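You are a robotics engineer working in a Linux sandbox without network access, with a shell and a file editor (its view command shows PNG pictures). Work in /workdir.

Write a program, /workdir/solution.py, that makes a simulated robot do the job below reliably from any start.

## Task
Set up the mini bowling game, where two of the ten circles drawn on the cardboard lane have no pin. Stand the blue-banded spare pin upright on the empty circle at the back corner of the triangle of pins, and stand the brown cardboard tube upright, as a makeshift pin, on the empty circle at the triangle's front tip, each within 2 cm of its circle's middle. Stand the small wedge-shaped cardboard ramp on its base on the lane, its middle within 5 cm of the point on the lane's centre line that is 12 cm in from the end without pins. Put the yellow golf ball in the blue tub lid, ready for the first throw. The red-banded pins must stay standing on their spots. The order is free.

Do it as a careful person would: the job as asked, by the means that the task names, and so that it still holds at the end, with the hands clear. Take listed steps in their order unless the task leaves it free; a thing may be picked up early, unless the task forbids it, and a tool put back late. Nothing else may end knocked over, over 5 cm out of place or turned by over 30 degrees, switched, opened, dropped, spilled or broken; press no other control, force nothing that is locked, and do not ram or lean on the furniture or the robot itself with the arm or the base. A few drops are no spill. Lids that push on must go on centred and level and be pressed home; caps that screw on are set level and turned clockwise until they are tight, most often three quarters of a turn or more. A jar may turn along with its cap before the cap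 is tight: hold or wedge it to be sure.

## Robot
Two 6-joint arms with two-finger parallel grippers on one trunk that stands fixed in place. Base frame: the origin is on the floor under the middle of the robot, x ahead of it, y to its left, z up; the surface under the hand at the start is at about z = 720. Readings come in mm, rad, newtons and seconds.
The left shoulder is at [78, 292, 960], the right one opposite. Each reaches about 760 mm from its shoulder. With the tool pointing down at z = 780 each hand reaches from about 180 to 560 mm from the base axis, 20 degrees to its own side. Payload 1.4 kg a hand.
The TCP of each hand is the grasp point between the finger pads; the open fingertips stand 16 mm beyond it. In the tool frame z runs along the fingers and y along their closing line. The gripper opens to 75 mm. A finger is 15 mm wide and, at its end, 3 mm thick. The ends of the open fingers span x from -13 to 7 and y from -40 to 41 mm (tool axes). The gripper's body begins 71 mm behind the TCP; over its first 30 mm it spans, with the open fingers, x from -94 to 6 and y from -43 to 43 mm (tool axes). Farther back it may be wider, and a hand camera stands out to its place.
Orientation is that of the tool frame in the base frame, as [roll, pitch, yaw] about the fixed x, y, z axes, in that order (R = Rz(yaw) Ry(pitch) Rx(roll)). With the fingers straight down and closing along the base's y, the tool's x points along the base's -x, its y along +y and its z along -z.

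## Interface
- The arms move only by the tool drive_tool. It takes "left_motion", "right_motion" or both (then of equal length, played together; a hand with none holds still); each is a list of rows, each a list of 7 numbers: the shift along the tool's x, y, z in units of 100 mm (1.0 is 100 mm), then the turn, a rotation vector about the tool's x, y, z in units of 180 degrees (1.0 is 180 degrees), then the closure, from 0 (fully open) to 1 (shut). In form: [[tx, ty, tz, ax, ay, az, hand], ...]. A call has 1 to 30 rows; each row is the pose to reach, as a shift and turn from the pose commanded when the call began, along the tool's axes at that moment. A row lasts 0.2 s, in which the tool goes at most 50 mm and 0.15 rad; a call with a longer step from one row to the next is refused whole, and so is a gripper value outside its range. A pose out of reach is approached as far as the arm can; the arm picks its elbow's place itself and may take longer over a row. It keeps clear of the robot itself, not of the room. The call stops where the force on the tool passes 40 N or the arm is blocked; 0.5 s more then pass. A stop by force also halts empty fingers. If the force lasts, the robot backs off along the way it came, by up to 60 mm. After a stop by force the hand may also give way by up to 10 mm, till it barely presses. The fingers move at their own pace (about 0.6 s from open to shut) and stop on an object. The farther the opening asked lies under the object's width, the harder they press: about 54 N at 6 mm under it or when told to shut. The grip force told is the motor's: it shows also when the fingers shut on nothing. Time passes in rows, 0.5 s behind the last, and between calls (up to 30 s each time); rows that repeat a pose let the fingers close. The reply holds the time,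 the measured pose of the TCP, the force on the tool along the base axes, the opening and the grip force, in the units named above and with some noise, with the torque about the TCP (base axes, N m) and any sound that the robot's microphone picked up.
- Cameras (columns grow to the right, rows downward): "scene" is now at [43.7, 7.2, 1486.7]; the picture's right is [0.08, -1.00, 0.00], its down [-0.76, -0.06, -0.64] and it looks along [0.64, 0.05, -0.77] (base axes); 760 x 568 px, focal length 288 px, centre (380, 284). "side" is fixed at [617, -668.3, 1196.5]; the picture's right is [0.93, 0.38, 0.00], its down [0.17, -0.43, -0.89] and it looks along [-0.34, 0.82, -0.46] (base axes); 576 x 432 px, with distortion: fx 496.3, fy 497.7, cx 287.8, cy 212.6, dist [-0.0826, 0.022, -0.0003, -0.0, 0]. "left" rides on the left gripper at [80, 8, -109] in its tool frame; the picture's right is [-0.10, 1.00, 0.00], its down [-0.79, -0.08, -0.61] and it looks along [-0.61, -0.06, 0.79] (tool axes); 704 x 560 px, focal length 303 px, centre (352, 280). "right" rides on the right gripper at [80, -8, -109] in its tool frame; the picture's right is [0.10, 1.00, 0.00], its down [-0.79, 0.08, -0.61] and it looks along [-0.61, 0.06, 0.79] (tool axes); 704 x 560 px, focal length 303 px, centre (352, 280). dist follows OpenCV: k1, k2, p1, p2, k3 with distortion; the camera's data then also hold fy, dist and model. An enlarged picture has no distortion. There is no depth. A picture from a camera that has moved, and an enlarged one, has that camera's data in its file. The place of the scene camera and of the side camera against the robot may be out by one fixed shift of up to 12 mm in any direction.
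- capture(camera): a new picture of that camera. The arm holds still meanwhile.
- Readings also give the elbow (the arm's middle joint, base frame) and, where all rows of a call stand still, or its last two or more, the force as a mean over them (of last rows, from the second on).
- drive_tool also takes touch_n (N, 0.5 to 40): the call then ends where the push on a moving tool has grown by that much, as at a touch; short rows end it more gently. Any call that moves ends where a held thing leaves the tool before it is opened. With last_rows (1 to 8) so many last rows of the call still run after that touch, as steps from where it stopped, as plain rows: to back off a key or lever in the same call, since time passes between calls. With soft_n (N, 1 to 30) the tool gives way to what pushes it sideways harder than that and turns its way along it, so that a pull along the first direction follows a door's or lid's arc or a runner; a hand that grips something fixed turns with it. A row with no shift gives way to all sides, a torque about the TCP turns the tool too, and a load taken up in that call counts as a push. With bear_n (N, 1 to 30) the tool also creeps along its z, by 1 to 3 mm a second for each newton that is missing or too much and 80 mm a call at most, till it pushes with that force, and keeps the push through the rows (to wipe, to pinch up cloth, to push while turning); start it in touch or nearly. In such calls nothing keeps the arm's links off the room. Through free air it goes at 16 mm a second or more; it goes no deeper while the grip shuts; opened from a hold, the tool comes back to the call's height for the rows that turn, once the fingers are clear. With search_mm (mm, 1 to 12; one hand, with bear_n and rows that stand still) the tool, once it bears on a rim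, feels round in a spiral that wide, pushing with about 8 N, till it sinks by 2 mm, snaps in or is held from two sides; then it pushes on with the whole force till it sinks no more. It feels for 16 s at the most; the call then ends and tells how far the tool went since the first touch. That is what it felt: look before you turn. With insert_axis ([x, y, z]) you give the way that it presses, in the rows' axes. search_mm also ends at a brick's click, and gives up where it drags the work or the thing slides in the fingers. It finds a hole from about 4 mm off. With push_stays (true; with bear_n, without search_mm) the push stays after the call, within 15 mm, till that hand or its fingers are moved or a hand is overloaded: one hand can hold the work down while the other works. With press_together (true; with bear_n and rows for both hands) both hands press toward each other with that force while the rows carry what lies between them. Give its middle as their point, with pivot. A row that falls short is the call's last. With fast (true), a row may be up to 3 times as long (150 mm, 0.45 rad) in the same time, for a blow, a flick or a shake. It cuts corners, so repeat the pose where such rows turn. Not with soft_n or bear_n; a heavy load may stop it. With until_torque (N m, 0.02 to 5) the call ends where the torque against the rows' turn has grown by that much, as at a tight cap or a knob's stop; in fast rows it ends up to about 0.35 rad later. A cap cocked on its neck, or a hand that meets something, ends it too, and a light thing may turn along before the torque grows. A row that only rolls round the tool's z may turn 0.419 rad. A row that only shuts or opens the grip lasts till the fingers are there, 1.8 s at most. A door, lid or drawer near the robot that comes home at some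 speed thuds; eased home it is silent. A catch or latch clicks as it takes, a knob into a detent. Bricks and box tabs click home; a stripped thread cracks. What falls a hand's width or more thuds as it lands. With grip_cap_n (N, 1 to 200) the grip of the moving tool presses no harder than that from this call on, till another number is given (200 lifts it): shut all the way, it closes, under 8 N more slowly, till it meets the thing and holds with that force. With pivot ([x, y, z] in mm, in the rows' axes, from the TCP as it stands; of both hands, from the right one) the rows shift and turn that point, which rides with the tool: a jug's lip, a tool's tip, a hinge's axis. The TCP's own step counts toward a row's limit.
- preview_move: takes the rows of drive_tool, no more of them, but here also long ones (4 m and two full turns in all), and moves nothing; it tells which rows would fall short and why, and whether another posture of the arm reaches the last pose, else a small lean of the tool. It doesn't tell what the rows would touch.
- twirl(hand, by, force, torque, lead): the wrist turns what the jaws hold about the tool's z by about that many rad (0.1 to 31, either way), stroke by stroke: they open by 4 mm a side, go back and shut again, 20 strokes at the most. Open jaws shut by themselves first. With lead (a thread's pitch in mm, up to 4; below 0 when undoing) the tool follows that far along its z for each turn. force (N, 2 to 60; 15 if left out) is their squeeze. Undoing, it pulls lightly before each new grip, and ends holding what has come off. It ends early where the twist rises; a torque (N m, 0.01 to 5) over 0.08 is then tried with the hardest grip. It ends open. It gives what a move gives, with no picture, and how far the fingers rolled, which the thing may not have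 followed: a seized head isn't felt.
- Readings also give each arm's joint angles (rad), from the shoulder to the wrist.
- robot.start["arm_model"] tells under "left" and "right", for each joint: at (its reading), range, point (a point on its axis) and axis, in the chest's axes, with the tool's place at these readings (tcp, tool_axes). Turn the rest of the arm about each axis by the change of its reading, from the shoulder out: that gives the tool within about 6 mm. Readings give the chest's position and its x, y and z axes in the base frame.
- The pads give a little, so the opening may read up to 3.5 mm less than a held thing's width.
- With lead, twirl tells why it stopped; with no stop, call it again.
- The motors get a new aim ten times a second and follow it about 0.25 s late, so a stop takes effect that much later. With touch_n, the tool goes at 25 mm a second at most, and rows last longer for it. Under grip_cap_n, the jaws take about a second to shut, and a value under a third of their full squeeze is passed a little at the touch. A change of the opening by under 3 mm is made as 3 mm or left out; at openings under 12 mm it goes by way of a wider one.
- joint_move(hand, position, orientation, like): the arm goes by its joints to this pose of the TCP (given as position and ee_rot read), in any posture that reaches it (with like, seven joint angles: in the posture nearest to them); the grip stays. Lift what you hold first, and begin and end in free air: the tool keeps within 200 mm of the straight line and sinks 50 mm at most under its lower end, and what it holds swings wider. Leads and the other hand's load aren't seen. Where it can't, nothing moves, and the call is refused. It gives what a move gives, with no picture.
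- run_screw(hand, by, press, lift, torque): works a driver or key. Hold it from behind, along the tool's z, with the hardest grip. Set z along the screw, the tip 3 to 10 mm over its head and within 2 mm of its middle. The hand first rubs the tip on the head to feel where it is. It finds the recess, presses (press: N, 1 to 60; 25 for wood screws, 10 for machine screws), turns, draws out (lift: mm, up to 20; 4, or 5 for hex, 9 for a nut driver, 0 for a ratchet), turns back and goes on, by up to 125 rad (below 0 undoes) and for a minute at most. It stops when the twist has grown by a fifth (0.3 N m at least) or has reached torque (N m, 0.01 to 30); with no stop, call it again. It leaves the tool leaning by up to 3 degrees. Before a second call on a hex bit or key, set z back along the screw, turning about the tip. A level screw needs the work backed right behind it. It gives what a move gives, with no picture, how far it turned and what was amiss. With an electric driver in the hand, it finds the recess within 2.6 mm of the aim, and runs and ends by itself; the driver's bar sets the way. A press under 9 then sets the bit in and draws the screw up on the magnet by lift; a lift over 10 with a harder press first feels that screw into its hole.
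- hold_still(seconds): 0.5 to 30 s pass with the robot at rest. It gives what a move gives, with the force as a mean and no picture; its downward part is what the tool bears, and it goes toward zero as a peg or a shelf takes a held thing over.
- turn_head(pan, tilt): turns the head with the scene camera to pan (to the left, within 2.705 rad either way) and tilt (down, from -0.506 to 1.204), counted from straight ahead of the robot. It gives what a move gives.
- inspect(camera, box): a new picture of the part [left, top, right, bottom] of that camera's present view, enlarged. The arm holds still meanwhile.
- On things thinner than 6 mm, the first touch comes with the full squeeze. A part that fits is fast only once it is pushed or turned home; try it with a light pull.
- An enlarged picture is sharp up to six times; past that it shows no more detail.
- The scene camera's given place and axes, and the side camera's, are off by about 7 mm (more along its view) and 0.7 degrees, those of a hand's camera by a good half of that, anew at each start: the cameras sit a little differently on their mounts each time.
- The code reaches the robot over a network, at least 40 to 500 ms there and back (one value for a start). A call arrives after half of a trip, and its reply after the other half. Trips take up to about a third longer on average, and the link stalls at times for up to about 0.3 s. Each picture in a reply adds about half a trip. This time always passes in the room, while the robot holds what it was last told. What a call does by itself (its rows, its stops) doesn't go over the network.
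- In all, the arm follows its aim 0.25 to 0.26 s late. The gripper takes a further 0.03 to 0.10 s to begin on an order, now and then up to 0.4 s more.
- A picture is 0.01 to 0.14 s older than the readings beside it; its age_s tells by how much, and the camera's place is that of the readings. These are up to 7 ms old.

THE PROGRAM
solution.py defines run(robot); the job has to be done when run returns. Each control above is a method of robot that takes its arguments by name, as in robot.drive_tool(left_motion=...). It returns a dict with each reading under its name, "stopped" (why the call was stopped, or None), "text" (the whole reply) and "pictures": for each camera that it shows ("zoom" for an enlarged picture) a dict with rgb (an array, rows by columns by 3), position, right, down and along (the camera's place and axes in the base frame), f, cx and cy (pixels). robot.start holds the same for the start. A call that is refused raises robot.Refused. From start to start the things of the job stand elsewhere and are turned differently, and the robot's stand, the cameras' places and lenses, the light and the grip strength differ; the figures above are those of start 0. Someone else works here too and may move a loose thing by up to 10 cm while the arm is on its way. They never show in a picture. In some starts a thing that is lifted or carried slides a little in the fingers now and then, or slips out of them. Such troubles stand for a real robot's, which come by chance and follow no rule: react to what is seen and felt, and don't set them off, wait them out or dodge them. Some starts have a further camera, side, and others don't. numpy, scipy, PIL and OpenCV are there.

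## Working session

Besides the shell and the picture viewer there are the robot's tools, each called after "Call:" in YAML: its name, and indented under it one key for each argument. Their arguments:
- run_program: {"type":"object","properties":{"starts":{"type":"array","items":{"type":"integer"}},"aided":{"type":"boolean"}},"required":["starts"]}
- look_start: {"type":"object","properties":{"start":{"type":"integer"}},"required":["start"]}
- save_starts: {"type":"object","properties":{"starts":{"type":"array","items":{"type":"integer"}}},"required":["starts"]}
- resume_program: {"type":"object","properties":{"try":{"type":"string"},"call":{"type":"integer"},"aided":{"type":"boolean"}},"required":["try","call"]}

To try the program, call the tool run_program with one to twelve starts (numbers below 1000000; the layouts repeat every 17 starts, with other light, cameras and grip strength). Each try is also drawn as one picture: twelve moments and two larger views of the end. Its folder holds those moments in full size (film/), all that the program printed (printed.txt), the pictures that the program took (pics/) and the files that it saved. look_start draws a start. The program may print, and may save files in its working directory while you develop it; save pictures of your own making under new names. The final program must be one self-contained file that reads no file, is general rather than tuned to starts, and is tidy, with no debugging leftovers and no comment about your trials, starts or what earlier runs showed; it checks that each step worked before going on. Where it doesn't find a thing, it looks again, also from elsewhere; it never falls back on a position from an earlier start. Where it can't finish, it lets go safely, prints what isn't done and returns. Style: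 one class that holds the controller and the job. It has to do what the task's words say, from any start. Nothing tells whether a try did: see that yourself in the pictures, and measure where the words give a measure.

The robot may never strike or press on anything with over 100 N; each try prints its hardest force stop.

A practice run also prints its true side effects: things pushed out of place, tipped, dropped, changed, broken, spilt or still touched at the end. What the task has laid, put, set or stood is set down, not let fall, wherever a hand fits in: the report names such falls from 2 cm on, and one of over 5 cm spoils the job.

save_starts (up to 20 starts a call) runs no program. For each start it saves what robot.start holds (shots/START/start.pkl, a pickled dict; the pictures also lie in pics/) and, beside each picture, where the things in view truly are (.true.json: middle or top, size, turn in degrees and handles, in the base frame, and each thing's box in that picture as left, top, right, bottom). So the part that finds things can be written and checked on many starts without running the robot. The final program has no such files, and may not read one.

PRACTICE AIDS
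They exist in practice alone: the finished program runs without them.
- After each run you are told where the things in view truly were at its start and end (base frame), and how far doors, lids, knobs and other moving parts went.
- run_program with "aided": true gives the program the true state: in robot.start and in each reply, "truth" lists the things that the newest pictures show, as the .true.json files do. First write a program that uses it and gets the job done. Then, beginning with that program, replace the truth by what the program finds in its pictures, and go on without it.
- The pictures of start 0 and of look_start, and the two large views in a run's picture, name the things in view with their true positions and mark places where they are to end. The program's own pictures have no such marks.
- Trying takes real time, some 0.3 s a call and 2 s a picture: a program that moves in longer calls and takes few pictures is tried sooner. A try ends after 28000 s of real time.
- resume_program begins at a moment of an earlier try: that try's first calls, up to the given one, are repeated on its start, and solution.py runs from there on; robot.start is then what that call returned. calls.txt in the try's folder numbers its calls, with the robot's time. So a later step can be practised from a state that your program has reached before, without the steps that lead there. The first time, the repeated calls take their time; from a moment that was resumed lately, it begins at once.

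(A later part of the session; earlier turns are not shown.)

```bash
cd /workdir && cat src/a_geometry.py src/c_arm.py
```

```text
"""Sets up the mini bowling game: spare pin, cardboard tube, ramp and golf ball.

The things are known by their shapes.  Their outlines are fitted to the head camera's pictures to
map the table, and to the hand cameras' pictures to learn where the fingers truly are and how a
thing sits in them.  Lengths are in mm; a pose is a 4 x 4 matrix; a twist is a shift and a rotation
vector.  The map's frame is the base frame as the head camera sees it.
"""
from functools import lru_cache
from itertools import product
from types import SimpleNamespace as Record

import cv2
import numpy as np
from numpy.linalg import inv, norm
from scipy.linalg import block_diag
from scipy.spatial import cKDTree

TABLE = 720.0
X, Y, Z = np.eye(3)
CARD, YELLOW, BLUE, RED, WHITE = range(5)
DIRECTIONS = 8


# ---------------------------------------------------------------- poses

def unit(v):
    return v / np.maximum(norm(v, axis=-1, keepdims=True), 1e-9)


def rotation(vector):
    return cv2.Rodrigues(np.asarray(vector, float))[0]


def rotation_vector(matrix):
    axis = (matrix - matrix.T)[[2, 0, 1], [1, 2, 0]] / 2
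    angle = np.arctan2(norm(axis), (np.trace(matrix) - 1) / 2)
    return unit(axis) * angle if angle < 3 else cv2.Rodrigues(matrix)[0].ravel()


def nearest_rotation(matrix):
    left, _, right = np.linalg.svd(matrix)
    return left @ right


def turn(axis, degrees):
    return rotation(axis * np.radians(degrees))


def pose(place=(0, 0, 0), axes=np.eye(3)):
    matrix = np.eye(4)
    matrix[:3, :3], matrix[:3, 3] = axes, place
    return matrix


def hand_pose(place, heading, tilt, roll=0):
    """Fingers down, then swung by `tilt` degrees toward `heading` and by `roll` to its left."""
    return pose(place, turn(Z, heading) @ turn(X, roll) @ turn(Y, 180 - tilt))


def placed(frame, points):
    return np.asarray(points, float) @ frame[:3, :3].T + frame[:3, 3]


def placed_each(frames, points):
    return points @ frames[:, :3, :3].transpose(0, 2, 1) + frames[:, None, :3, 3]


def shifted(frame, shift):
    return pose(frame[:3, 3] + shift, frame[:3, :3])


def motion(twist, pivot):
    """The rigid motion that turns about `pivot` and then shifts."""
    axes = rotation(twist[3:])
    return pose(pivot + twist[:3] - axes @ pivot, axes)


def twisted(frame, twist):
    return motion(twist, frame[:3, 3]) @ frame


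def twist_between(start, end):
    return np.r_[end[:3, 3] - start[:3, 3], rotation_vector(end[:3, :3] @ start[:3, :3].T)]


def bearing(vector):
    return np.degrees(np.arctan2(vector[1], vector[0]))


def lean(frame):
    """Degrees between a pose's z axis and the vertical."""
    return np.degrees(np.arccos(np.clip(frame[2, 2], -1, 1)))


def spread(millimetres, degrees, axes=np.eye(3)):
    """Covariance of a twist, from its deviations along and about the given axes."""
    deviation = np.r_[np.ones(3) * millimetres, np.radians(np.ones(3) * degrees)]
    root = block_diag(axes, axes) * np.maximum(deviation, 1e-4)
    return root @ root.T


# ---------------------------------------------------------------- shapes
# A shape has edges (rows: point, step along the edge, direction of the darker side or zeros),
# a skin (rows: point, colour), and flat faces or a profile of revolution that hide other things.
# A round shape also has a side (points with their normals), from which its silhouette follows.
# Its blur tells how far (mm) an edge may seem to lie from its place.

def line(start, end, step=3.0, darker=(0, 0, 0)):
    start, end = np.array(start, float), np.array(end, float)
    count = max(1, round(norm(end - start) / step))
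    stride = np.tile((end - start) / count, (count, 1))
    return np.c_[start + stride * (np.arange(count)[:, None] + 0.5), stride, 0 * stride + darker]


def ring(radius, centre, darker=0, step=2.5):
    count = max(6, round(2 * np.pi * radius / step))
    angle = np.arange(count) * 2 * np.pi / count
    out = np.c_[np.cos(angle), np.sin(angle), 0 * angle]
    along = np.cross(Z, out) * 2 * np.pi * radius / count
    return np.c_[out * radius + centre, along, np.tile(Z * darker, (count, 1))]


def face_points(face, step):
    """Points all over a flat convex polygon."""
    points = []
    for second, third in zip(face[1:-1], face[2:]):
        if norm(np.cross(second - face[0], third - face[0])) > 0:
            count = int(max(norm(second - face[0]), norm(third - face[0])) / step) + 2
            for share in np.linspace(0, 1, count):
                ends = face[0] + share * (np.array([second, third]) - face[0])
                points.append(np.linspace(*ends, int(norm(ends[1] - ends[0]) / step) + 2))
    return thinned(np.vstack(points), step)


def thinned(points, step):
    cells = np.round(points[:, :3] / (0.8 * step)).astype(int)
    return points[np.sort(np.unique(cells, axis=0, return_index=True)[1])]


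def slabs(parts, marks=()):
    """A cardboard shape from convex polygons, each drawn out along a vector."""
    faces, edges = [], list(marks)
    for corners, depth in parts:
        front = np.array(corners, float)
        back = front + depth
        faces += [front, back]
        for i in range(len(front)):
            faces.append(np.array([front[i - 1], front[i], back[i], back[i - 1]]))
            edges += [line(front[i - 1], front[i]), line(back[i - 1], back[i])]
    skin = np.vstack([face_points(face, 4) for face in faces])
    return Record(faces=faces, profile=None, side=None, edges=np.vstack(edges), colour=CARD,
                  skin=np.c_[skin, np.full(len(skin), CARD)], blur=0.6)


def lathe(profile, rims, colour, bands=(), band_colour=None, floor=None, blur=0.6):
    """A shape of revolution from (radius, height) pairs; with a floor it is an open dish."""
    profile = np.array(profile, float)

    def circle(height, **options):
        return ring(np.interp(height, *profile.T[::-1]), Z * height, **options)

    corners = np.insert(profile, 1, 0, axis=1)
    meridian = np.vstack([line(a, b, 2) for a, b in zip(corners, corners[1:])])
    meridian = np.stack([meridian[:, :3], unit(np.cross(Y, meridian[:, 3:6]))], axis=1)
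    side = np.vstack([meridian @ turn(Z, angle) for angle in range(0, 360, 5)])
    edges = [ring(radius, Z * height) for radius, height in rims] + [np.zeros((0, 9))]
    heights = np.linspace(0, profile[-1, 1], int(profile[-1, 1] / 4) + 2)
    skin = [(circle(z, step=4), colour) for z in heights
            if not any(low - 3 < z < high + 3 for low, high in bands)]
    for low, high in bands:
        edges += [circle(low, darker=1), circle(high, darker=-1)]
        skin.append((circle((low + high) / 2, step=1), band_colour))
    if floor is not None:
        skin += [(ring(r, Z * floor, step=5), colour) for r in np.arange(3, profile[0, 0], 5)]
    return Record(faces=[], profile=profile if floor is None else None, side=side,
                  edges=np.vstack(edges), colour=colour, blur=blur,
                  skin=np.vstack([np.c_[rows[:, :3], np.full(len(rows), c)] for rows, c in skin]))


def pin_shape(band_colour):
    profile = [(12.6, 0), (14.6, 6), (15.2, 20), (15.2, 43), (13.4, 52), (10.8, 59), (7.8, 67),
               (9.6, 73.5), (9.1, 85)]
    return lathe(profile, [(12.6, 0), (9.1, 85)], WHITE, [(33.5, 36.3), (38.6, 41.4)], band_colour)


def arc(radius, centre, degrees):
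    """Part of a profile: a circle from its lowest point on."""
    angle = np.radians(np.arange(1, degrees, 5))
    return radius * np.c_[np.sin(angle), -np.cos(angle)] + centre


def ball_shape(colour):
    return lathe(arc(BALL_RADIUS - 0.2, (0, BALL_RADIUS), 180), [], colour, blur=1.5)


def lid_shape():
    rim = [(54.5, 17)]
    return lathe([*arc(1, (51.3, 1), 82), *rim], rim, BLUE, floor=LID_FLOOR, blur=0.9)


def lane_shape():
    """Its x axis points toward the pins."""
    def wall(y):
        return [(-245, y, 0), (245, y, 0), (245, y, 60), (27, y, 60), (-245, y, 27)]

    back = [(245, -105, 0), (245, 105, 0), (245, 105, 105), (245, -105, 105)]
    floor = [(-245, -102, 0), (242, -102, 0), (242, 102, 0), (-245, 102, 0)]
    marks = [line((-18, -99, LANE_FLOOR), (-18, 99, LANE_FLOOR))]
    marks += [ring(10.8, SPOTS[i]) for i in (FRONT_SPOT, *CORNER_SPOTS)]
    return slabs([(wall(-105), 3 * Y), (wall(105), -3 * Y), (back, -3 * X),
                  (floor, LANE_FLOOR * Z)], marks)


def ramp_shape():
    """Its x axis points toward the low end."""
    def cheek(y):
        return [(-105, y, 0), (105, y, 0), (105, y, 12), (-105, y, 100.5)]

    def across(*corners):
        return [(x, -25.5, z) for x, z in corners], 51 * Y

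    lip, tip, foot, head = (-102.5, 86), (105, 3), (-93.2, 0), (-93.2, 71.7)
    deck = across(lip, tip, (105, 0), (-103.5, 83))
    back = across(foot, head, (-90.2, 71.7), (-90.2, 0))
    marks = [line((x, -25, z), (x, 25, z), 1.5) for x, z in (lip, tip, foot, head)]
    return slabs([(cheek(-28.5), 3 * Y), (cheek(28.5), -3 * Y), deck, back], marks)


BALL_RADIUS = 21.3
LANE_FLOOR = 3.0
LID_FLOOR = 3.0
SPOTS = np.array([(60 + 39 * row, 45 * (column - row / 2), LANE_FLOOR)
                  for row in range(4) for column in range(row + 1)])
FRONT_SPOT, CORNER_SPOTS = 0, (6, 9)
RAMP_SPOT = np.array([-245 + 120, 0, LANE_FLOOR])
SHAPES = {
    "lane": lane_shape(),
    "red pin": pin_shape(RED),
    "pin": pin_shape(BLUE),
    "tube": lathe([(21.3, 0), (21.3, 99.6)], [(21.3, 0), (21.3, 99.6), (20, 99.6)], CARD),
    "ramp": ramp_shape(),
    "ball": ball_shape(YELLOW),
    "white ball": ball_shape(WHITE),
    "lid": lid_shape(),
}

# A finger in the tool frame, as sections: z, x of its back edge, thickness.
FINGER_FRONT = 6.5
FINGER = np.array([(14.8, -2, 2.6), (13, -6, 2.9), (7, -11.5, 3.8), (0, -17.7, 5.1),
                   (-10, -23, 7), (-20, -29, 10.8), (-33, -39, 16), (-50, -62, 23),
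                   (-58, -94, 24), (-71, -94, 24)])
# The robot's own front beam, which overhangs the table's near edge: ranges of x, y and z.
BEAM = (60, 170), (-430, 430), (790, 854)


def finger_outline(opening):
    """The edges of both fingers that the hand camera sees against the table."""
    edges = []
    for side in (-1, 1):
        outer = [(FINGER_FRONT, side * (opening / 2 + t), z) for z, _, t in FINGER[:8]]
        inner = [(x, side * opening / 2, z) for z, x, _ in FINGER[:7]]
        for corners, darker in ((outer, -side * Y), (inner, side * Y)):
            edges += [line(a, b, 1, darker) for a, b in zip(corners, corners[1:])]
        edges.append(line(outer[0], (FINGER_FRONT, *inner[0][1:]), 1, -Z))
    return Record(faces=[], profile=None, side=None, edges=np.vstack(edges), colour=None,
                  skin=np.zeros((0, 4)), blur=0.6)


def rectangle(x, y, z):
    return np.array([(x[0], y[0], z), (x[1], y[0], z), (x[1], y[1], z), (x[0], y[1], z)], float)


def gripper_blocks(opening):
    """Fingers and gripper body as pairs of rectangles, each pair bounding a convex block."""
    blocks = [(rectangle((-94, 7), (-50, 50), -60), rectangle((-94, 7), (-50, 50), -101))]
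    for side in (-1, 1):
        sections = [rectangle((x, FINGER_FRONT), side * (opening / 2 + np.array([0, t])), z)
                    for z, x, t in FINGER]
        blocks += zip(sections, sections[1:])
    return blocks


@lru_cache(maxsize=None)
def hand_points(opening):
    """Points on the gripper, the wrist and the hand camera, in the tool frame."""
    points = [line(*pair, 5)[:, :3] for a, b in gripper_blocks(opening)
              for section in np.linspace(a, b, int(norm(a[0] - b[0]) / 6) + 2)
              for pair in zip(section, np.roll(section, 1, axis=0))]
    points += [ring(33, (-44, 0, z), step=10)[:, :3] for z in range(-200, -100, 10)]
    points += [ring(22, (86, 0, z), step=6)[:, :3] for z in (-132, -124, -116, -108, -100)]
    points.append(line((-10, 0, -117), (86, 0, -117), 6)[:, :3])
    return thinned(np.vstack(points), 4)


def body(kind, frame):
    return Record(kind=kind, shape=SHAPES[kind], pose=frame)


def skin_of(thing):
    return placed(thing.pose, thing.shape.skin[:, :3])


def centre_of(thing):
    return skin_of(thing).mean(0)


def outline(shape, eye):
    """A shape's edges, with its silhouette as seen from `eye` (in the shape's frame)."""
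    if shape.side is None:
        return shape.edges
    points, normals = shape.side.transpose(1, 0, 2)
    rays = unit(points - eye)
    rows = np.c_[rays * norm(eye), points, 2 * np.cross(normals, rays), 0 * points]
    return np.vstack([shape.edges, thinned(rows[np.abs((rays * normals).sum(1)) < 0.06], 2.5)[:, 3:]])


def hidden_by(shape, eye, points):
    """Which points the shape hides from `eye` (all in the shape's frame)."""
    distance, rays = norm(points - eye, axis=1), unit(points - eye)
    hidden = np.zeros(len(points), bool)
    for face in shape.faces:
        normal = unit(np.cross(face[1] - face[0], face[2] - face[1]))
        reach = (face[0] - eye) @ normal / (rays @ normal + 1e-12)
        near = np.flatnonzero((reach > 0) & (reach < distance - 0.7) & ~hidden)
        inward = unit(np.cross(normal, np.roll(face, -1, axis=0) - face))
        hits = eye + rays[near] * reach[near, None]
        hidden[near] = (hits @ inward.T - (face * inward).sum(1) > -0.02).all(1)
    if shape.profile is not None:
        radii, heights = shape.profile.T
        middle = Z * heights[-1] / 2 - eye
        closest = rays @ middle
        chord = radii.max() ** 2 + heights[-1] ** 2 / 4 - middle @ middle + closest ** 2
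        near = np.flatnonzero(chord > 0)
        enter = closest[near] - np.sqrt(chord[near])
        leave = np.minimum(2 * closest[near] - enter, distance[near] - 1)
        hits = eye + rays[near, None] * np.linspace(enter, leave, 32).T[..., None]
        bound = np.interp(hits[..., 2], heights, radii - 0.5, left=0, right=0)
        hidden[near] = (leave > enter) & (norm(hits[..., :2], axis=2) < bound).any(1)
    return hidden


def lying_pose(kind):
    """A round thing on its side, with its middle over the origin and its top toward x."""
    radius, height = SHAPES[kind].profile.max(0)
    return pose((-height / 2, 0, radius), turn(Y, 90))


def is_lying(thing):
    return lean(thing.pose) > 45


def resting_poses(kind):
    """The ways in which a thing can rest on a level top at the origin, the usual one first."""
    if kind in ("lane", "ramp"):
        step = 5 if kind == "lane" else 7.5
        return [[pose(axes=turn(Z, yaw)) for yaw in np.arange(0, 360, step)]]
    ways = [[pose()]]
    if kind in ("pin", "tube"):
        ways.append([pose(axes=turn(Z, yaw)) @ lying_pose(kind)
                     for yaw in range(0, 360 if kind == "pin" else 180, 12)])
    return ways


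def table_places(step):
    return np.array(list(product(range(150, 860, step), range(-450, 520, step), [TABLE])))


# ---------------------------------------------------------------- arms
# The true tool pose is taken as base twist, joint offsets and tool twist around the read joints.
# A Kalman filter learns these 18 errors from the hand camera's pictures.

JOINTS = [0, 1, 3, 4, 5, 6]
ELBOW = 2
LEAST_BEND = 0.58
PLAY = np.radians([0.15, 0.55, 0.6, 0.45, 0.18, 0.25])
BASE_PIVOT = np.array([450, 100, TABLE])


def make_arm(name, start):
    model = start["arm_model"][name]
    chest = pose(start["chest position"], nearest_rotation(np.transpose(start["chest axes"])))
    points = placed(chest, np.array(model["point"])[JOINTS])
    axes = unit(np.array(model["axis"])[JOINTS] @ chest[:3, :3].T)
    screws = np.zeros((6, 4, 4))
    screws[:, :3, :3] = np.cross(np.eye(3), axes[:, None])
    screws[:, :3, 3] = np.cross(points, axes)
    limits = np.array(model["range"])[JOINTS] + (0.04, -0.04)
    limits[ELBOW, 0] = 0.3
    joints = np.array(start[name + "_joint angles"])[JOINTS]
    arm = Record(
        name=name, side=1 if name == "left" else -1, points=points, axes=axes, screws=screws,
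        limits=limits, rest=np.array(model["at"])[JOINTS],
        tool=chest @ pose(model["tcp"], nearest_rotation(np.transpose(model["tool_axes"]))),
        joints=joints, command=joints, sag=np.zeros(6), play=PLAY, width=start[name + "_width"],
        closure=0.0, errors=np.zeros(18), travel=0.0, calibrated=False, located=False, held=None,
        doubt=block_diag(spread(12, 0.8), np.radians(1.0) ** 2 * np.eye(6), spread(4, 2.5)))
    arm.mount = inv(forward(arm, joints)[0]) @ camera_pose(start["pictures"][name])
    return arm


def forward(arm, joints):
    """The tool pose and the Jacobian for joint angles, or for a stack of them."""
    frame, points, axes = np.eye(4), [], []
    for i, screw in enumerate(arm.screws):
        angle = (joints - arm.rest)[..., i, None, None]
        frame = frame @ (np.eye(4) + np.sin(angle) * screw + (1 - np.cos(angle)) * screw @ screw)
        points.append(frame[..., :3, :] @ np.r_[arm.points[i], 1])
        axes.append(frame[..., :3, :3] @ arm.axes[i])
    frame, points, axes = frame @ arm.tool, np.stack(points, -2), np.stack(axes, -2)
    levers = frame[..., None, :3, 3] - points
    return frame, np.concatenate([np.cross(axes, levers), axes], -1).swapaxes(-1, -2)


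def error_parts(arm):
    base, offsets, tip = arm.errors.reshape(3, 6)
    return motion(base, BASE_PIVOT), offsets, motion(tip, np.zeros(3))


def tool_pose(arm, joints=None):
    """Where the tool truly is on the map, as far as is known."""
    base, offsets, tip = error_parts(arm)
    return base @ forward(arm, (arm.joints if joints is None else joints) + offsets)[0] @ tip


def ride_along(arm):
    if arm.held:
        arm.held.pose = tool_pose(arm) @ arm.held.grip


def sensitivity(arm):
    """How the tool's twist depends on the arm's errors."""
    tool = tool_pose(arm)
    base = np.eye(6)
    base[:3, 3:] = np.cross(np.eye(3), tool[:3, 3] - BASE_PIVOT).T
    return np.c_[base, forward(arm, arm.joints)[1], block_diag(tool[:3, :3], tool[:3, :3])]


def tool_doubt(arm):
    """The covariance of the tool's twist, which has grown with the way travelled."""
    arm.doubt[12:, 12:] += spread(0.7, 0.2) + spread(3, 0.8) * min(arm.travel / 300, 1.5)
    arm.travel = 0.0
    return sensitivity(arm) @ arm.doubt @ sensitivity(arm).T


def learn(arm, seen, covariance):
    """Takes in the tool pose that a picture gave, starting from tool_doubt()."""
    slope = sensitivity(arm)
    prior = slope @ arm.doubt @ slope.T
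    gain = arm.doubt @ slope.T @ inv(prior)
    for _ in range(3):
        arm.errors = arm.errors + gain @ twist_between(tool_pose(arm), seen)
    arm.doubt = arm.doubt - gain @ (prior - covariance) @ gain.T


def solve(arm, targets, seeds):
    """Joint angles for a stack of true tool poses, and which of these are reached."""
    base, offsets, tip = error_parts(arm)
    targets = inv(base) @ np.asarray(targets) @ inv(tip)
    joints = np.broadcast_to(seeds, (len(targets), 6))
    for _ in range(40):
        frames, jacobians = forward(arm, joints + offsets)
        gap = targets[:, :3] - frames[:, :3]
        miss = norm(gap[..., 3], axis=1) + 100 * norm(gap[..., :3], axis=(1, 2))
        if miss.max() < 0.05:
            break
        swing = np.cross(frames[:, :3, :3], targets[:, :3, :3], axis=1).sum(2) / 2
        jacobians[:, 3:] *= 200
        turned = jacobians.swapaxes(1, 2)
        step = np.linalg.solve(turned @ jacobians + 50 * np.eye(6),
                               turned @ np.c_[gap[..., 3], 200 * swing][..., None])[..., 0]
        step /= np.maximum(np.abs(step).max(1, keepdims=True) / 0.35, 1)
        joints = np.clip(joints + step, *arm.limits.T)
    return joints, miss < 0.5


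def solve_anywhere(arm, targets):
    """As solve(), in the usual elbow-up posture."""
    seeds = np.tile([0, 0.3, 1.6, 1.0, np.pi / 2, 0], (len(targets), 1))
    toward = np.asarray(targets)[:, :2, 3] - arm.points[0, :2]
    rest = arm.tool[:2, 3] - arm.points[0, :2]
    seeds[:, 0] = arm.rest[0] + arm.axes[0, 2] * np.radians(bearing(toward.T) - bearing(rest))
    return solve(arm, targets, seeds)


def strain(arm, joints):
    """A penalty for postures near the joints' limits or with the arm stretched."""
    room = np.minimum(joints - arm.limits[:, 0], arm.limits[:, 1] - joints).min(-1)
    bend = joints[..., ELBOW]
    penalty = 40 * np.maximum(0.15 - room, 0) + 10 * np.maximum(0.95 - bend, 0)
    return np.where(bend > LEAST_BEND, penalty, np.inf)


def swing(start, end):
    return norm(twist_between(start, end)[3:])


def distance(start, end):
    """How far apart two tool poses are: mm, or the like for a turn."""
    return max(norm(end[:3, 3] - start[:3, 3]), 300 * swing(start, end))


def straight(start, end, step):
    """Poses from one pose (left out) to another."""
    count = max(1, int(np.ceil(distance(start, end) / step)))
    twist = twist_between(start, end)
    return np.array([twisted(start, twist * (i + 1) / count) for i in range(count)])


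def joint_path(arm, joints, poses):
    """Joint angles that lead on smoothly from `joints` through the poses, or None."""
    path = [joints]
    for part in np.array_split(poses, len(poses) // 4 + 1):
        solved, reached = solve(arm, part, path[-1])
        if not reached.all():
            return None
        path += list(solved)
    return np.array(path[1:]) if np.abs(np.diff(path, axis=0)).max() < 0.5 else None


def commands(arm, path):
    """Joint commands for a path, each leading its joint by the friction's play.

    A stretched arm is moved slowly, since its hand dips when its joints turn fast.
    Also returns the direction in which each joint last moves.
    """
    place, lead, way = arm.joints, arm.command - arm.joints, np.zeros(6)
    rows = [arm.command]
    for joints in path:
        moving = np.abs(joints - place) > 0.0015
        way = np.where(moving, np.sign(joints - place), way)
        place = np.where(moving, joints, place)
        lead = np.where(moving, arm.sag + way * arm.play, lead)
        ends = np.array([rows[-1], place + lead])
        pace = 0.03 + 0.2 * max(place[ELBOW] - 0.75, 0)
        count = max(distance(*forward(arm, ends)[0]) / 38, np.ptp(ends, axis=0).max() / pace)
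        rows += list(np.linspace(*ends, int(count) + 2)[1:])
    return np.array(rows[1:] + rows[-1:]), way


def learn_friction(arm, way):
    """Adjusts the leads by where the joints came to rest after moving in these directions."""
    surprise = np.abs(way) * (arm.command - arm.joints - arm.sag - way * arm.play)
    arm.sag = np.clip(arm.sag + 0.5 * surprise, -0.016, 0.016)
    arm.play = np.clip(arm.play + 0.15 * way * surprise, 0.3 * PLAY, 1.8 * PLAY)


def drive_rows(arm, joint_commands):
    """The rows of drive_tool for joint commands."""
    frames = inv(forward(arm, arm.command)[0]) @ forward(arm, joint_commands)[0]
    return [[*(frame[:3, 3] / 100).tolist(), *(rotation_vector(frame[:3, :3]) / np.pi).tolist(),
             arm.closure] for frame in frames]
```

```bash
cd /workdir && cat src/d_plan.py; cut -c1-220 runs/016_start1021/trace.txt | grep -n -B25 -A25 '!! survey'
```

```text
# ---------------------------------------------------------------- planning

# Where a thing is gripped (in its own frame), how wide it is there, and how hard (N).
# A standing thing is taken by its first hold, a lying one by any.
HOLDS = [
    Record(kind="ramp", point=(-72, 0, 66), width=57, force=24),
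    Record(kind="tube", point=(0, 0, 88), width=42.6, force=7),
    Record(kind="tube", point=(0, 0, 60), width=42.6, force=7),
    Record(kind="pin", point=(0, 0, 78), width=18.6, force=18),
    Record(kind="pin", point=(0, 0, 30), width=30.4, force=18),
    Record(kind="ball", point=(0, 0, BALL_RADIUS), width=42.6, force=18),
]
TILTS = (-35, -22, 0, 15, 25, 32, 38, 44)
ABOVE_ALL = TABLE + 140
ROOM_BEHIND_LANE = 110
LEAST_GAP, AMPLE_GAP = 5, 24
RELEASE = 13


def make_room(lane, things):
    points = np.vstack([skin_of(thing) for thing in things])
    return Record(tree=cKDTree(points[points[:, 2] > TABLE + 8], balanced_tree=False), lane=lane.pose)


def clearance(room, frames, points):
    """For each pose, the least gap (up to an ample one) between the points it carries and the room."""
    moved = placed_each(frames, points)
    low, high = np.transpose(BEAM)
    gaps = 245 + ROOM_BEHIND_LANE - (moved - room.lane[:3, 3]) @ room.lane[:3, 0]
    near = moved[..., 0] < high[0] + 40
    to_beam = norm(moved[near] - np.clip(moved[near], low, high), axis=1)
    gaps[near] = np.minimum(gaps[near], 0.6 * to_beam)
    near = moved[..., 2] < ABOVE_ALL - 10
    to_things = room.tree.query(moved[near], distance_upper_bound=AMPLE_GAP)[0]
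    gaps[near] = np.minimum(gaps[near], to_things)
    return np.minimum(gaps.min(1), AMPLE_GAP)


def lowest(frames, points):
    return placed_each(frames, points)[..., 2].min(1)


def hand_clearance(room, frames, opening):
    points = hand_points(round(opening))
    return np.minimum(clearance(room, frames, points), 3 * (lowest(frames, points) - TABLE - 2))


def load_points(kind, grip):
    """Points on a held thing, in the tool frame."""
    shape = SHAPES[kind]
    return placed(grip, shape.edges[:, :3] if kind == "ramp" else shape.skin[:, :3])


def sagged(kind, grip, tool, drop, degrees):
    """The grip after a thing has slid down in the fingers and, if off balance, swung."""
    down = -tool[2, :3]
    lever = np.cross(load_points(kind, grip).mean(0), down)[1]
    return pose(drop * down, turn(Y, degrees * np.clip(lever / 25, -1, 1))) @ grip


def opening_for(hold):
    return min(hold.width + 22, 75)


def above(frame, opening):
    """The pose straight over this one in which the whole hand is higher than the things."""
    return shifted(frame, Z * max(ABOVE_ALL - lowest(frame[None], hand_points(round(opening)))[0], 0))


def grasps(thing):
    """Yields (hold, pose of the thing, tool poses that would hold it alike)."""
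    lying, frames = is_lying(thing), [thing.pose]
    if lying and thing.kind == "tube":
        frames.append(thing.pose @ pose(Z * thing.shape.profile[-1, 1], turn(X, 180)))
    holds = [hold for hold in HOLDS if hold.kind == thing.kind]
    holds, rolls = (holds, (0, -15, 15)) if lying else (holds[:1], (0,))
    pad = pose((1, 0, -8) if lying else (3, 0, -3))
    for hold, frame, tilt, roll in product(holds, frames, TILTS, rolls):
        if lying or thing.kind == "ramp":
            heading = bearing(frame[:, 2 if lying else 0])
            groups = [[heading], [heading + 180]]
        else:
            groups = [range(0, 360, 10)]
        point = placed(frame, hold.point)
        for headings in groups:
            yield hold, frame, np.array([hand_pose(point, h, tilt, roll) @ pad for h in headings])


def rated(arm, room, frames, opening, load=None):
    """A merit for each tool pose (minus infinity if unusable), and its joint angles."""
    joints, reached = solve_anywhere(arm, frames)
    gaps = np.zeros(len(frames))
    if reached.any():
        gaps[reached] = hand_clearance(room, frames[reached], opening)
        if load is not None:
            gaps[reached] = np.minimum(gaps[reached], clearance(room, frames[reached], load) + 4)
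    merit = (np.minimum(gaps, 14) + 0.25 * gaps - strain(arm, joints)
             - 1.5 * np.abs(joints[:, 4] - np.pi / 2) - 0.7 * np.abs(joints[:, 5])
             - 4 * (1 + frames[:, 2, 2]))
    return np.where(gaps > LEAST_GAP, merit, -np.inf), joints


def goal(support, place, approach=(0, 0, 0), penalty=0.0, rest=np.eye(4), yaws=range(0, 360, 10)):
    """A place on a support, in its frame, with how a thing may rest and be turned there.

    The thing comes down `approach` beside the place.
    """
    return Record(support=support, place=np.array(place), approach=np.array(approach),
                  penalty=penalty, rest=rest, yaws=yaws)


def release_pose(release, grip):
    """The tool pose that sets a thing, held with this grip, on its goal."""
    target = release.goal
    return pose(placed(target.support.pose, target.place), release.axes) @ target.rest @ inv(grip)


def releases(arm, room, hold, grip, goals, leans=(0,), count=4):
    """The best few ways to set a thing, held with this grip, on one of the goals."""
    options = []
    for target, slant in product(goals, leans):
        for yaw in target.yaws:
            axes = turn(Z, bearing(target.support.pose[:, 0]) + yaw) @ turn(grip[1, :3], slant)
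            askew = min(yaw % 180, -yaw % 180) if hold.kind == "ramp" else 0
            options.append(Record(goal=target, axes=axes,
                                  merit=-target.penalty - abs(slant) - 0.1 * askew))
    frames = np.array([release_pose(option, grip) for option in options])
    merits = rated(arm, room, frames, hold.width + RELEASE, load_points(hold.kind, grip))[0]
    for option, merit in zip(options, merits):
        option.merit += merit
    return sorted((o for o in options if o.merit > -np.inf), key=lambda o: -o.merit)[:count]


def carry_route(arm, room, hold, grip, joints, release):
    """A low and clear way from a posture to over the goal: its two corners and merit, or None.

    A way on which the load has room to sag in the fingers is preferred.
    """
    start, end = tool_pose(arm, joints), release_pose(release, grip)
    beside = shifted(end, release.goal.support.pose[:3, :3] @ release.goal.approach)
    load = load_points(hold.kind, grip)
    sunk = load_points(hold.kind, sagged(hold.kind, grip, start, 13, 14))

    def gap_of(points, frames):
        return min(clearance(room, frames, points).min(), lowest(frames, points).min() - TABLE)

    def is_clear(frames, least):
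        return min(hand_clearance(room, frames, hold.width).min(),
                   clearance(room, frames, load).min()) > least

    best = Record(corners=None, merit=-np.inf)
    for height in range(20, 150, 8):
        if best.merit > 32 - 0.15 * height:
            break
        corners = [shifted(frame, Z * max(TABLE + height - lowest(frame[None], load)[0], 0))
                   for frame in (start, beside)]
        across = straight(*corners, 10)
        gap = min(hand_clearance(room, across, hold.width).min(), gap_of(load, across), 20)
        merit = gap + np.clip(gap_of(sunk, across), 0, 12) - 0.15 * height
        if gap > LEAST_GAP + 3 and merit > best.merit:
            up, down = straight(start, corners[0], 15), straight(corners[1], end, 15)
            if is_clear(np.vstack([up, down]), 3):
                path = joint_path(arm, joints, np.vstack([up, across, down]))
                merit -= np.inf if path is None else strain(arm, path).max() / 2
                if merit > best.merit:
                    best = Record(corners=corners, merit=merit)
    return best if best.corners else None


def plans(arms, room, thing, goals):
    """Yields ways to move a thing to one of the goals, the best first."""
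    own, options = make_room(Record(pose=room.lane), [thing]), []
    housing = hand_points(75)[hand_points(75)[:, 2] < -55]
    for arm, (hold, frame, tools) in product(arms, grasps(thing)):
        merits, joints = rated(arm, room, tools, opening_for(hold))
        merits[clearance(own, tools, housing) < LEAST_GAP] = -np.inf
        best = [i for i in np.argsort(-merits)[:4] if merits[i] > -np.inf]
        if best:
            grip = inv(tools[best[0]]) @ frame
            for i, release in product(best, releases(arm, room, hold, grip, goals)):
                merit = merits[i] + release.merit - swing(tools[i], release_pose(release, grip))
                options.append(Record(arm=arm, hold=hold, frame=frame, grasp=tools[i], grip=grip,
                                      joints=joints[i], release=release, merit=merit))
    options.sort(key=lambda option: -option.merit)
    for first in range(0, min(len(options), 64), 8):
        batch = [plan for plan in options[first:first + 8] if has_route(room, plan)]
        yield from sorted(batch, key=lambda plan: -plan.merit - plan.route.merit)


def has_route(room, plan):
    """Adds to a plan the hand's way down to the grasp and the way to the goal, if they are clear."""
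    shaft = straight(plan.grasp, above(plan.grasp, 75), 12)
    plan.shaft = joint_path(plan.arm, plan.joints, shaft)
    if (plan.shaft is None or np.isinf(strain(plan.arm, plan.shaft)).any()
            or hand_clearance(room, shaft, opening_for(plan.hold)).min() < LEAST_GAP):
        return False
    plan.route = carry_route(plan.arm, room, plan.hold, plan.grip, plan.joints, plan.release)
    return plan.route is not None


65-  follow left 1 [571.5  77.8 801.9] miss [ 1.9 -1.5  0.3] [-0.3 -0.3  0.1] F [ 0.8 -0.3  0.9] w 75.0 t 222.4
66-look 23 left ok share 0.82 at [571.6  78.3 802.8] corr [0.  0.5 0.9] [-0.1 -0.1 -0. ] lane:0.98/1519 ramp:0.57/1180 lid:1.00/278 white ball:0.89/148 | dtarget [-0.1  1.9  0.2] 6.6s
67-  follow left 1 [566.5  82.5 797.8] miss [-2.8  1.4 -4. ] [0.2 0.8 0. ] F [ 5.2 -2.1 -0.8] w 75.0 t 225.5
68-  follow left 1 [569.3  81.9 801.6] miss [ 0.   0.8 -0.3] [0.1 0.1 0.1] F [-1.6  1.3 -2.1] w 75.0 t 226.8
69-opening left 0 -> 55.8
70-  follow left 3 [570.7  81.7 817.2] miss [-1.4  0.5 -4.9] [0.2 0.5 0. ] F [-3.7  0.8 -4.1] w 55.8 t 232.1
71-look 24 left ok share 0.99 at [570.7  81.2 817.5] corr [ 0.  -0.5  0.3] [-0.   0.1 -0.1] lane:0.99/1624 ramp:0.86/1070 lid:1.00/292 white ball:0.95/167 | held [597.2  13.8 734.7] lean 3.1 dgrip [2.9 0.6 6.4] [0.2 0.  0.3
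72-ROUTE [-125.    0.    3.] h-70 t35 merit 16.1 [575.6  77.3 866.8] 6s
73-  follow left 5 [572.9  81.4 883.4] miss [2.2 0.2 7. ] [-0.4 -1.   0.1] F [-1.5  0.6 -1.3] w 55.8 t 239.0
74-look 25 left ok share 0.97 at [571.2  81.7 882.9] corr [-1.7  0.3 -0.6] [ 0.2  0.3 -0.2] lane:0.98/1473 ramp:0.87/1073 lid:0.99/330 white ball:0.84/139 | held [598.7  13.7 800.6] lean 2.8 dgrip [-0.2  0.1  0.2] [ 0.1 -0.
75-  follow left 2 [575.7  77.9 864.8] miss [ 0.1  0.6 -2. ] [0.2 0.3 0.2] F [ 2.2 -0.9  1.2] w 55.8 t 243.4
76-look 26 left ok share 0.94 at [575.7  77.6 864.9] corr [ 0.  -0.3  0.1] [ 0.  -0.1  0.1] lane:0.94/1455 ramp:0.84/1080 lid:0.99/316 white ball:0.79/151 | held [602.4   5.8 786.8] lean 0.4 dgrip [ 0.3  0.1 -0.8] [ 0.1 -0.
77-look 27 left ok share 0.95 at [575.7  77.6 864.8] corr [-0.1  0.  -0.2] [0. 0. 0.] lane:0.96/1453 ramp:0.84/1086 lid:0.99/313 white ball:0.80/156 | held [602.3   6.1 787.2] lean 0.7 dgrip [ 0.2  0.1 -0.5] [ 0.1 -0.2 -0.1
78-  follow left 5 [575.2  76.5 836.8] miss [-0.4  0.4  0.6] [ 0.1  0.  -0. ] F [-5.6  0.9  0.5] w 55.8 t 250.4
79-look 28 left ok share 0.97 at [577.1  77.7 837.6] corr [1.9 1.1 0.9] [-0.2 -0.2  0.2] lane:0.97/1562 ramp:0.83/1091 lid:1.00/286 white ball:0.90/155 | held [604.1   6.8 759.8] lean 0.2 dgrip [ 0.1  0.1 -0.1] [ 0.2 -0.1 -
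80-  follow left 4 [575.5  77.  814.9] miss [0.  1.  1.7] [-0.1 -0.2 -0.1] F [0.1 0.6 0.9] w 55.8 t 255.7
81-look 29 left ok share 0.98 at [575.5  77.3 814.7] corr [-0.   0.3 -0.2] [-0.   0.1  0. ] lane:0.98/1664 ramp:0.85/1086 lid:1.00/282 white ball:0.89/152 | held [601.6   6.8 736.3] lean 0.2 dgrip [ 0.2 -0.1 -0.1] [0.3 0.2 
82-  follow left 2 [575.9  75.5 808.3] miss [ 0.3 -0.3  1.1] [0.2 0.1 0.2] F [-0.7  1.   1.2] w 55.8 t 260.6
83-look 30 left ok share 0.98 at [576.1  76.1 808.3] corr [0.2 0.6 0. ] [ 0.  -0.  -0.1] lane:0.98/1611 ramp:0.77/1087 lid:1.00/262 white ball:0.92/166 | held [602.7   6.  729.9] lean 0.2 dgrip [ 0.1 -0.  -0.1] [ 0.1 -0.   
84-  follow left 3 [580.2  72.6 804.3] miss [ 4.5 -3.1  4.7] [-0.9 -1.1 -0.4] F [ 2.3 -1.   2. ] w 55.8 t 265.3
85-look 31 left ok share 0.97 at [579.8  72.8 804.1] corr [-0.4  0.2 -0.3] [0.1 0.1 0.1] lane:0.98/1624 ramp:0.84/1087 lid:1.00/255 white ball:0.82/167 | held [607.4   1.1 727.8] lean 1.4 dgrip [-0.   0.1 -0.1] [ 0.  -0.2 -
86-  follow left 2 [579.   72.6 803.4] miss [ 3.4 -2.9  3.9] [-0.9 -0.8 -0.2] F [-2.   1.3  2. ] w 55.8 t 269.5
87-opening left 70 -> 69.9
88-  follow left 8 [570.1  78.7 866.1] miss [ -7.9   5.3 -10. ] [-0.5 -1.3  0.1] F [ 0.7  0.1 -1.7] w 69.9 t 274.3
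89-  follow left 22 [178.7 357.2 965.6] miss [-11.3   7.2 -24.4] [-2.  -0.1 -0.5] F [ 2.2 -0.8  1.8] w 69.9 t 280.4
90:!! survey RuntimeError('the arm fell short')
91-opening left 75 -> 74.7
92-find_all 32 missing [] red 0.82 fallen 0 lane [602.4 130.3 720. ] y90 l0 0.92; ramp [607.5  -2.9 724.8] y-70 l0 0.95; tube [353.3 170.3 719.8] y1 l0 0.94; lid [ 326.1 -136.8  719.9] y-0 l0 1.00; ball [344.9  52.9 719.7] 
93-PLAN tube left [350.2 173.1 808.3] h-40 t38 -> [52.  0.  3.] h-71 t38 merit 33.5 z 901.0 36s
94-opening left 64.6 -> 63.9
95-  follow left 21 [346.  176.4 869.8] miss [-4.3  3.3 -5.9] [0.6 0.1 0.4] F [0.1 0.8 1.5] w 63.9 t 305.0
96-look 33 left ok share 0.86 at [348.7 175.4 870.3] corr [ 2.7 -1.   0.5] [ 1.  -0.1 -0.1] lane:0.91/1715 ramp:0.74/372 tube:0.99/905 lid:0.93/350 ball:1.00/207 pin:0.81/232 white ball:0.91/137 | dtarget [-0.2 -0.8 -0.1] 4
97-  follow left 1 [348.  173.5 861. ] miss [-2.   1.2 -2.2] [0.4 0.1 0.2] F [-0.2 -1.   1.6] w 63.9 t 308.2
98-  follow left 1 [350.7 172.9 864.1] miss [0.7 0.6 0.9] [0.2 0.4 0.2] F [-3.4  0.3 -1. ] w 63.9 t 309.4
99-look 34 left ok share 0.87 at [350.5 171.4 864.5] corr [-0.2 -1.5  0.4] [-0.1 -0.1 -0.2] lane:0.93/1648 ramp:0.76/318 tube:0.99/854 lid:0.97/350 ball:1.00/209 pin:0.69/204 white ball:0.93/125 | dtarget [ 0.2  0.2 -0.1] 6
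100-  follow left 4 [348.3 174.1 826.2] miss [-1.8  1.7 -2. ] [ 0.   0.4 -0.1] F [-0.1  0.   2.1] w 63.9 t 313.3
101-  follow left 1 [351.5 172.5 828.3] miss [1.3 0.1 0.2] [-0.  -0.4 -0.2] F [-1.8  0.5 -1.2] w 63.9 t 314.5
102-look 35 left ok share 0.88 at [352.4 172.9 828.4] corr [0.9 0.4 0.1] [0.  0.  0.3] lane:0.96/1179 ramp:0.31/144 tube:1.00/880 lid:0.99/357 ball:1.00/227 pin:0.73/499 white ball:0.85/131 | dtarget [-0.2 -0.1  0.1] 5.9s
103-  follow left 3 [350.5 172.9 807.9] miss [ 0.5  0.5 -0.3] [ 0.1 -0.3  0. ] F [0.6 0.2 2.5] w 63.9 t 318.2
104-look 36 left ok share 0.87 at [350.3 173.3 807.5] corr [-0.1  0.5 -0.5] [0.1 0.2 0. ] lane:0.98/944 ramp:0.05/49 tube:0.97/855 lid:1.00/355 ball:1.00/228 pin:0.60/756 white ball:0.75/127 | dtarget [0.  0.  0.1] 5.2s
105-opening left 0 -> 43.2
106-  follow left 3 [350.  173.9 819.3] miss [ 1.2 -0.6 -1.2] [0.  0.1 0. ] F [ 0.4 -0.2 -2.7] w 43.2 t 325.7
107-look 37 left ok share 0.85 at [350.2 173.1 819.5] corr [ 0.2 -0.8  0.1] [ 0.1  0.2 -0.1] lane:0.89/1117 ramp:0.96/129 tube:0.99/684 lid:1.00/354 ball:1.00/225 pin:0.67/686 white ball:0.81/134 | held [353.2 169.7 733.9] l
108-ROUTE [52.  0.  3.] h-21 t39 merit 12.5 [595.7 165.  897.4] 9s
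109-  follow left 6 [349.3 173.9 898.4] miss [-0.9  0.8  0.2] [0.2 0.3 0.2] F [ 1.4 -0.1 -2.4] w 43.2 t 332.4
110-look 38 left ok share 0.83 at [348.8 173.9 898.3] corr [-0.5 -0.1 -0.1] [-0.2 -0.3 -0.2] lane:0.91/1488 ramp:0.72/464 tube:0.98/675 lid:0.99/353 ball:1.00/192 pin:1.00/44 white ball:0.78/129 | held [351.7 170.4 812.7] le
111-  follow left 18 [595.4 166.6 902.2] miss [-0.4  1.6  4.8] [-0.2 -0.8 -0. ] F [-5.2  1.  -1.4] w 42.9 t 339.5
112-look 39 left ok share 0.90 at [593.5 167.6 902.3] corr [-1.8  1.   0.1] [ 0.1  0.2 -0.3] lane:0.95/1202 ramp:0.89/1477 tube:1.00/688 | held [599.7 165.1 816.8] lean 0.0 dgrip [ 0.7 -0.1 -0.5] [-0.   0.4  0. ] 9.0s
113-look 40 left ok share 0.91 at [593.6 167.7 902.4] corr [0.1 0.1 0.1] [-0. -0.  0.] lane:0.95/1204 ramp:0.91/1478 tube:1.00/692 | held [599.9 165.2 816.9] lean 0.1 dgrip [ 0.1 -0.  -0.1] [-0.  -0.1  0. ] 9.6s
114-  follow left 5 [594.4 165.7 870.2] miss [-1.9  0.8 -3.2] [ 0.1  0.4 -0.2] F [ 0.9 -0.1  2. ] w 42.9 t 346.0
115-  follow left 1 [594.2 165.9 871.7] miss [-2.1  1.1 -1.8] [ 0.1  0.6 -0. ] F [-4.4  1.5 -0.4] w 42.9 t 347.3
```

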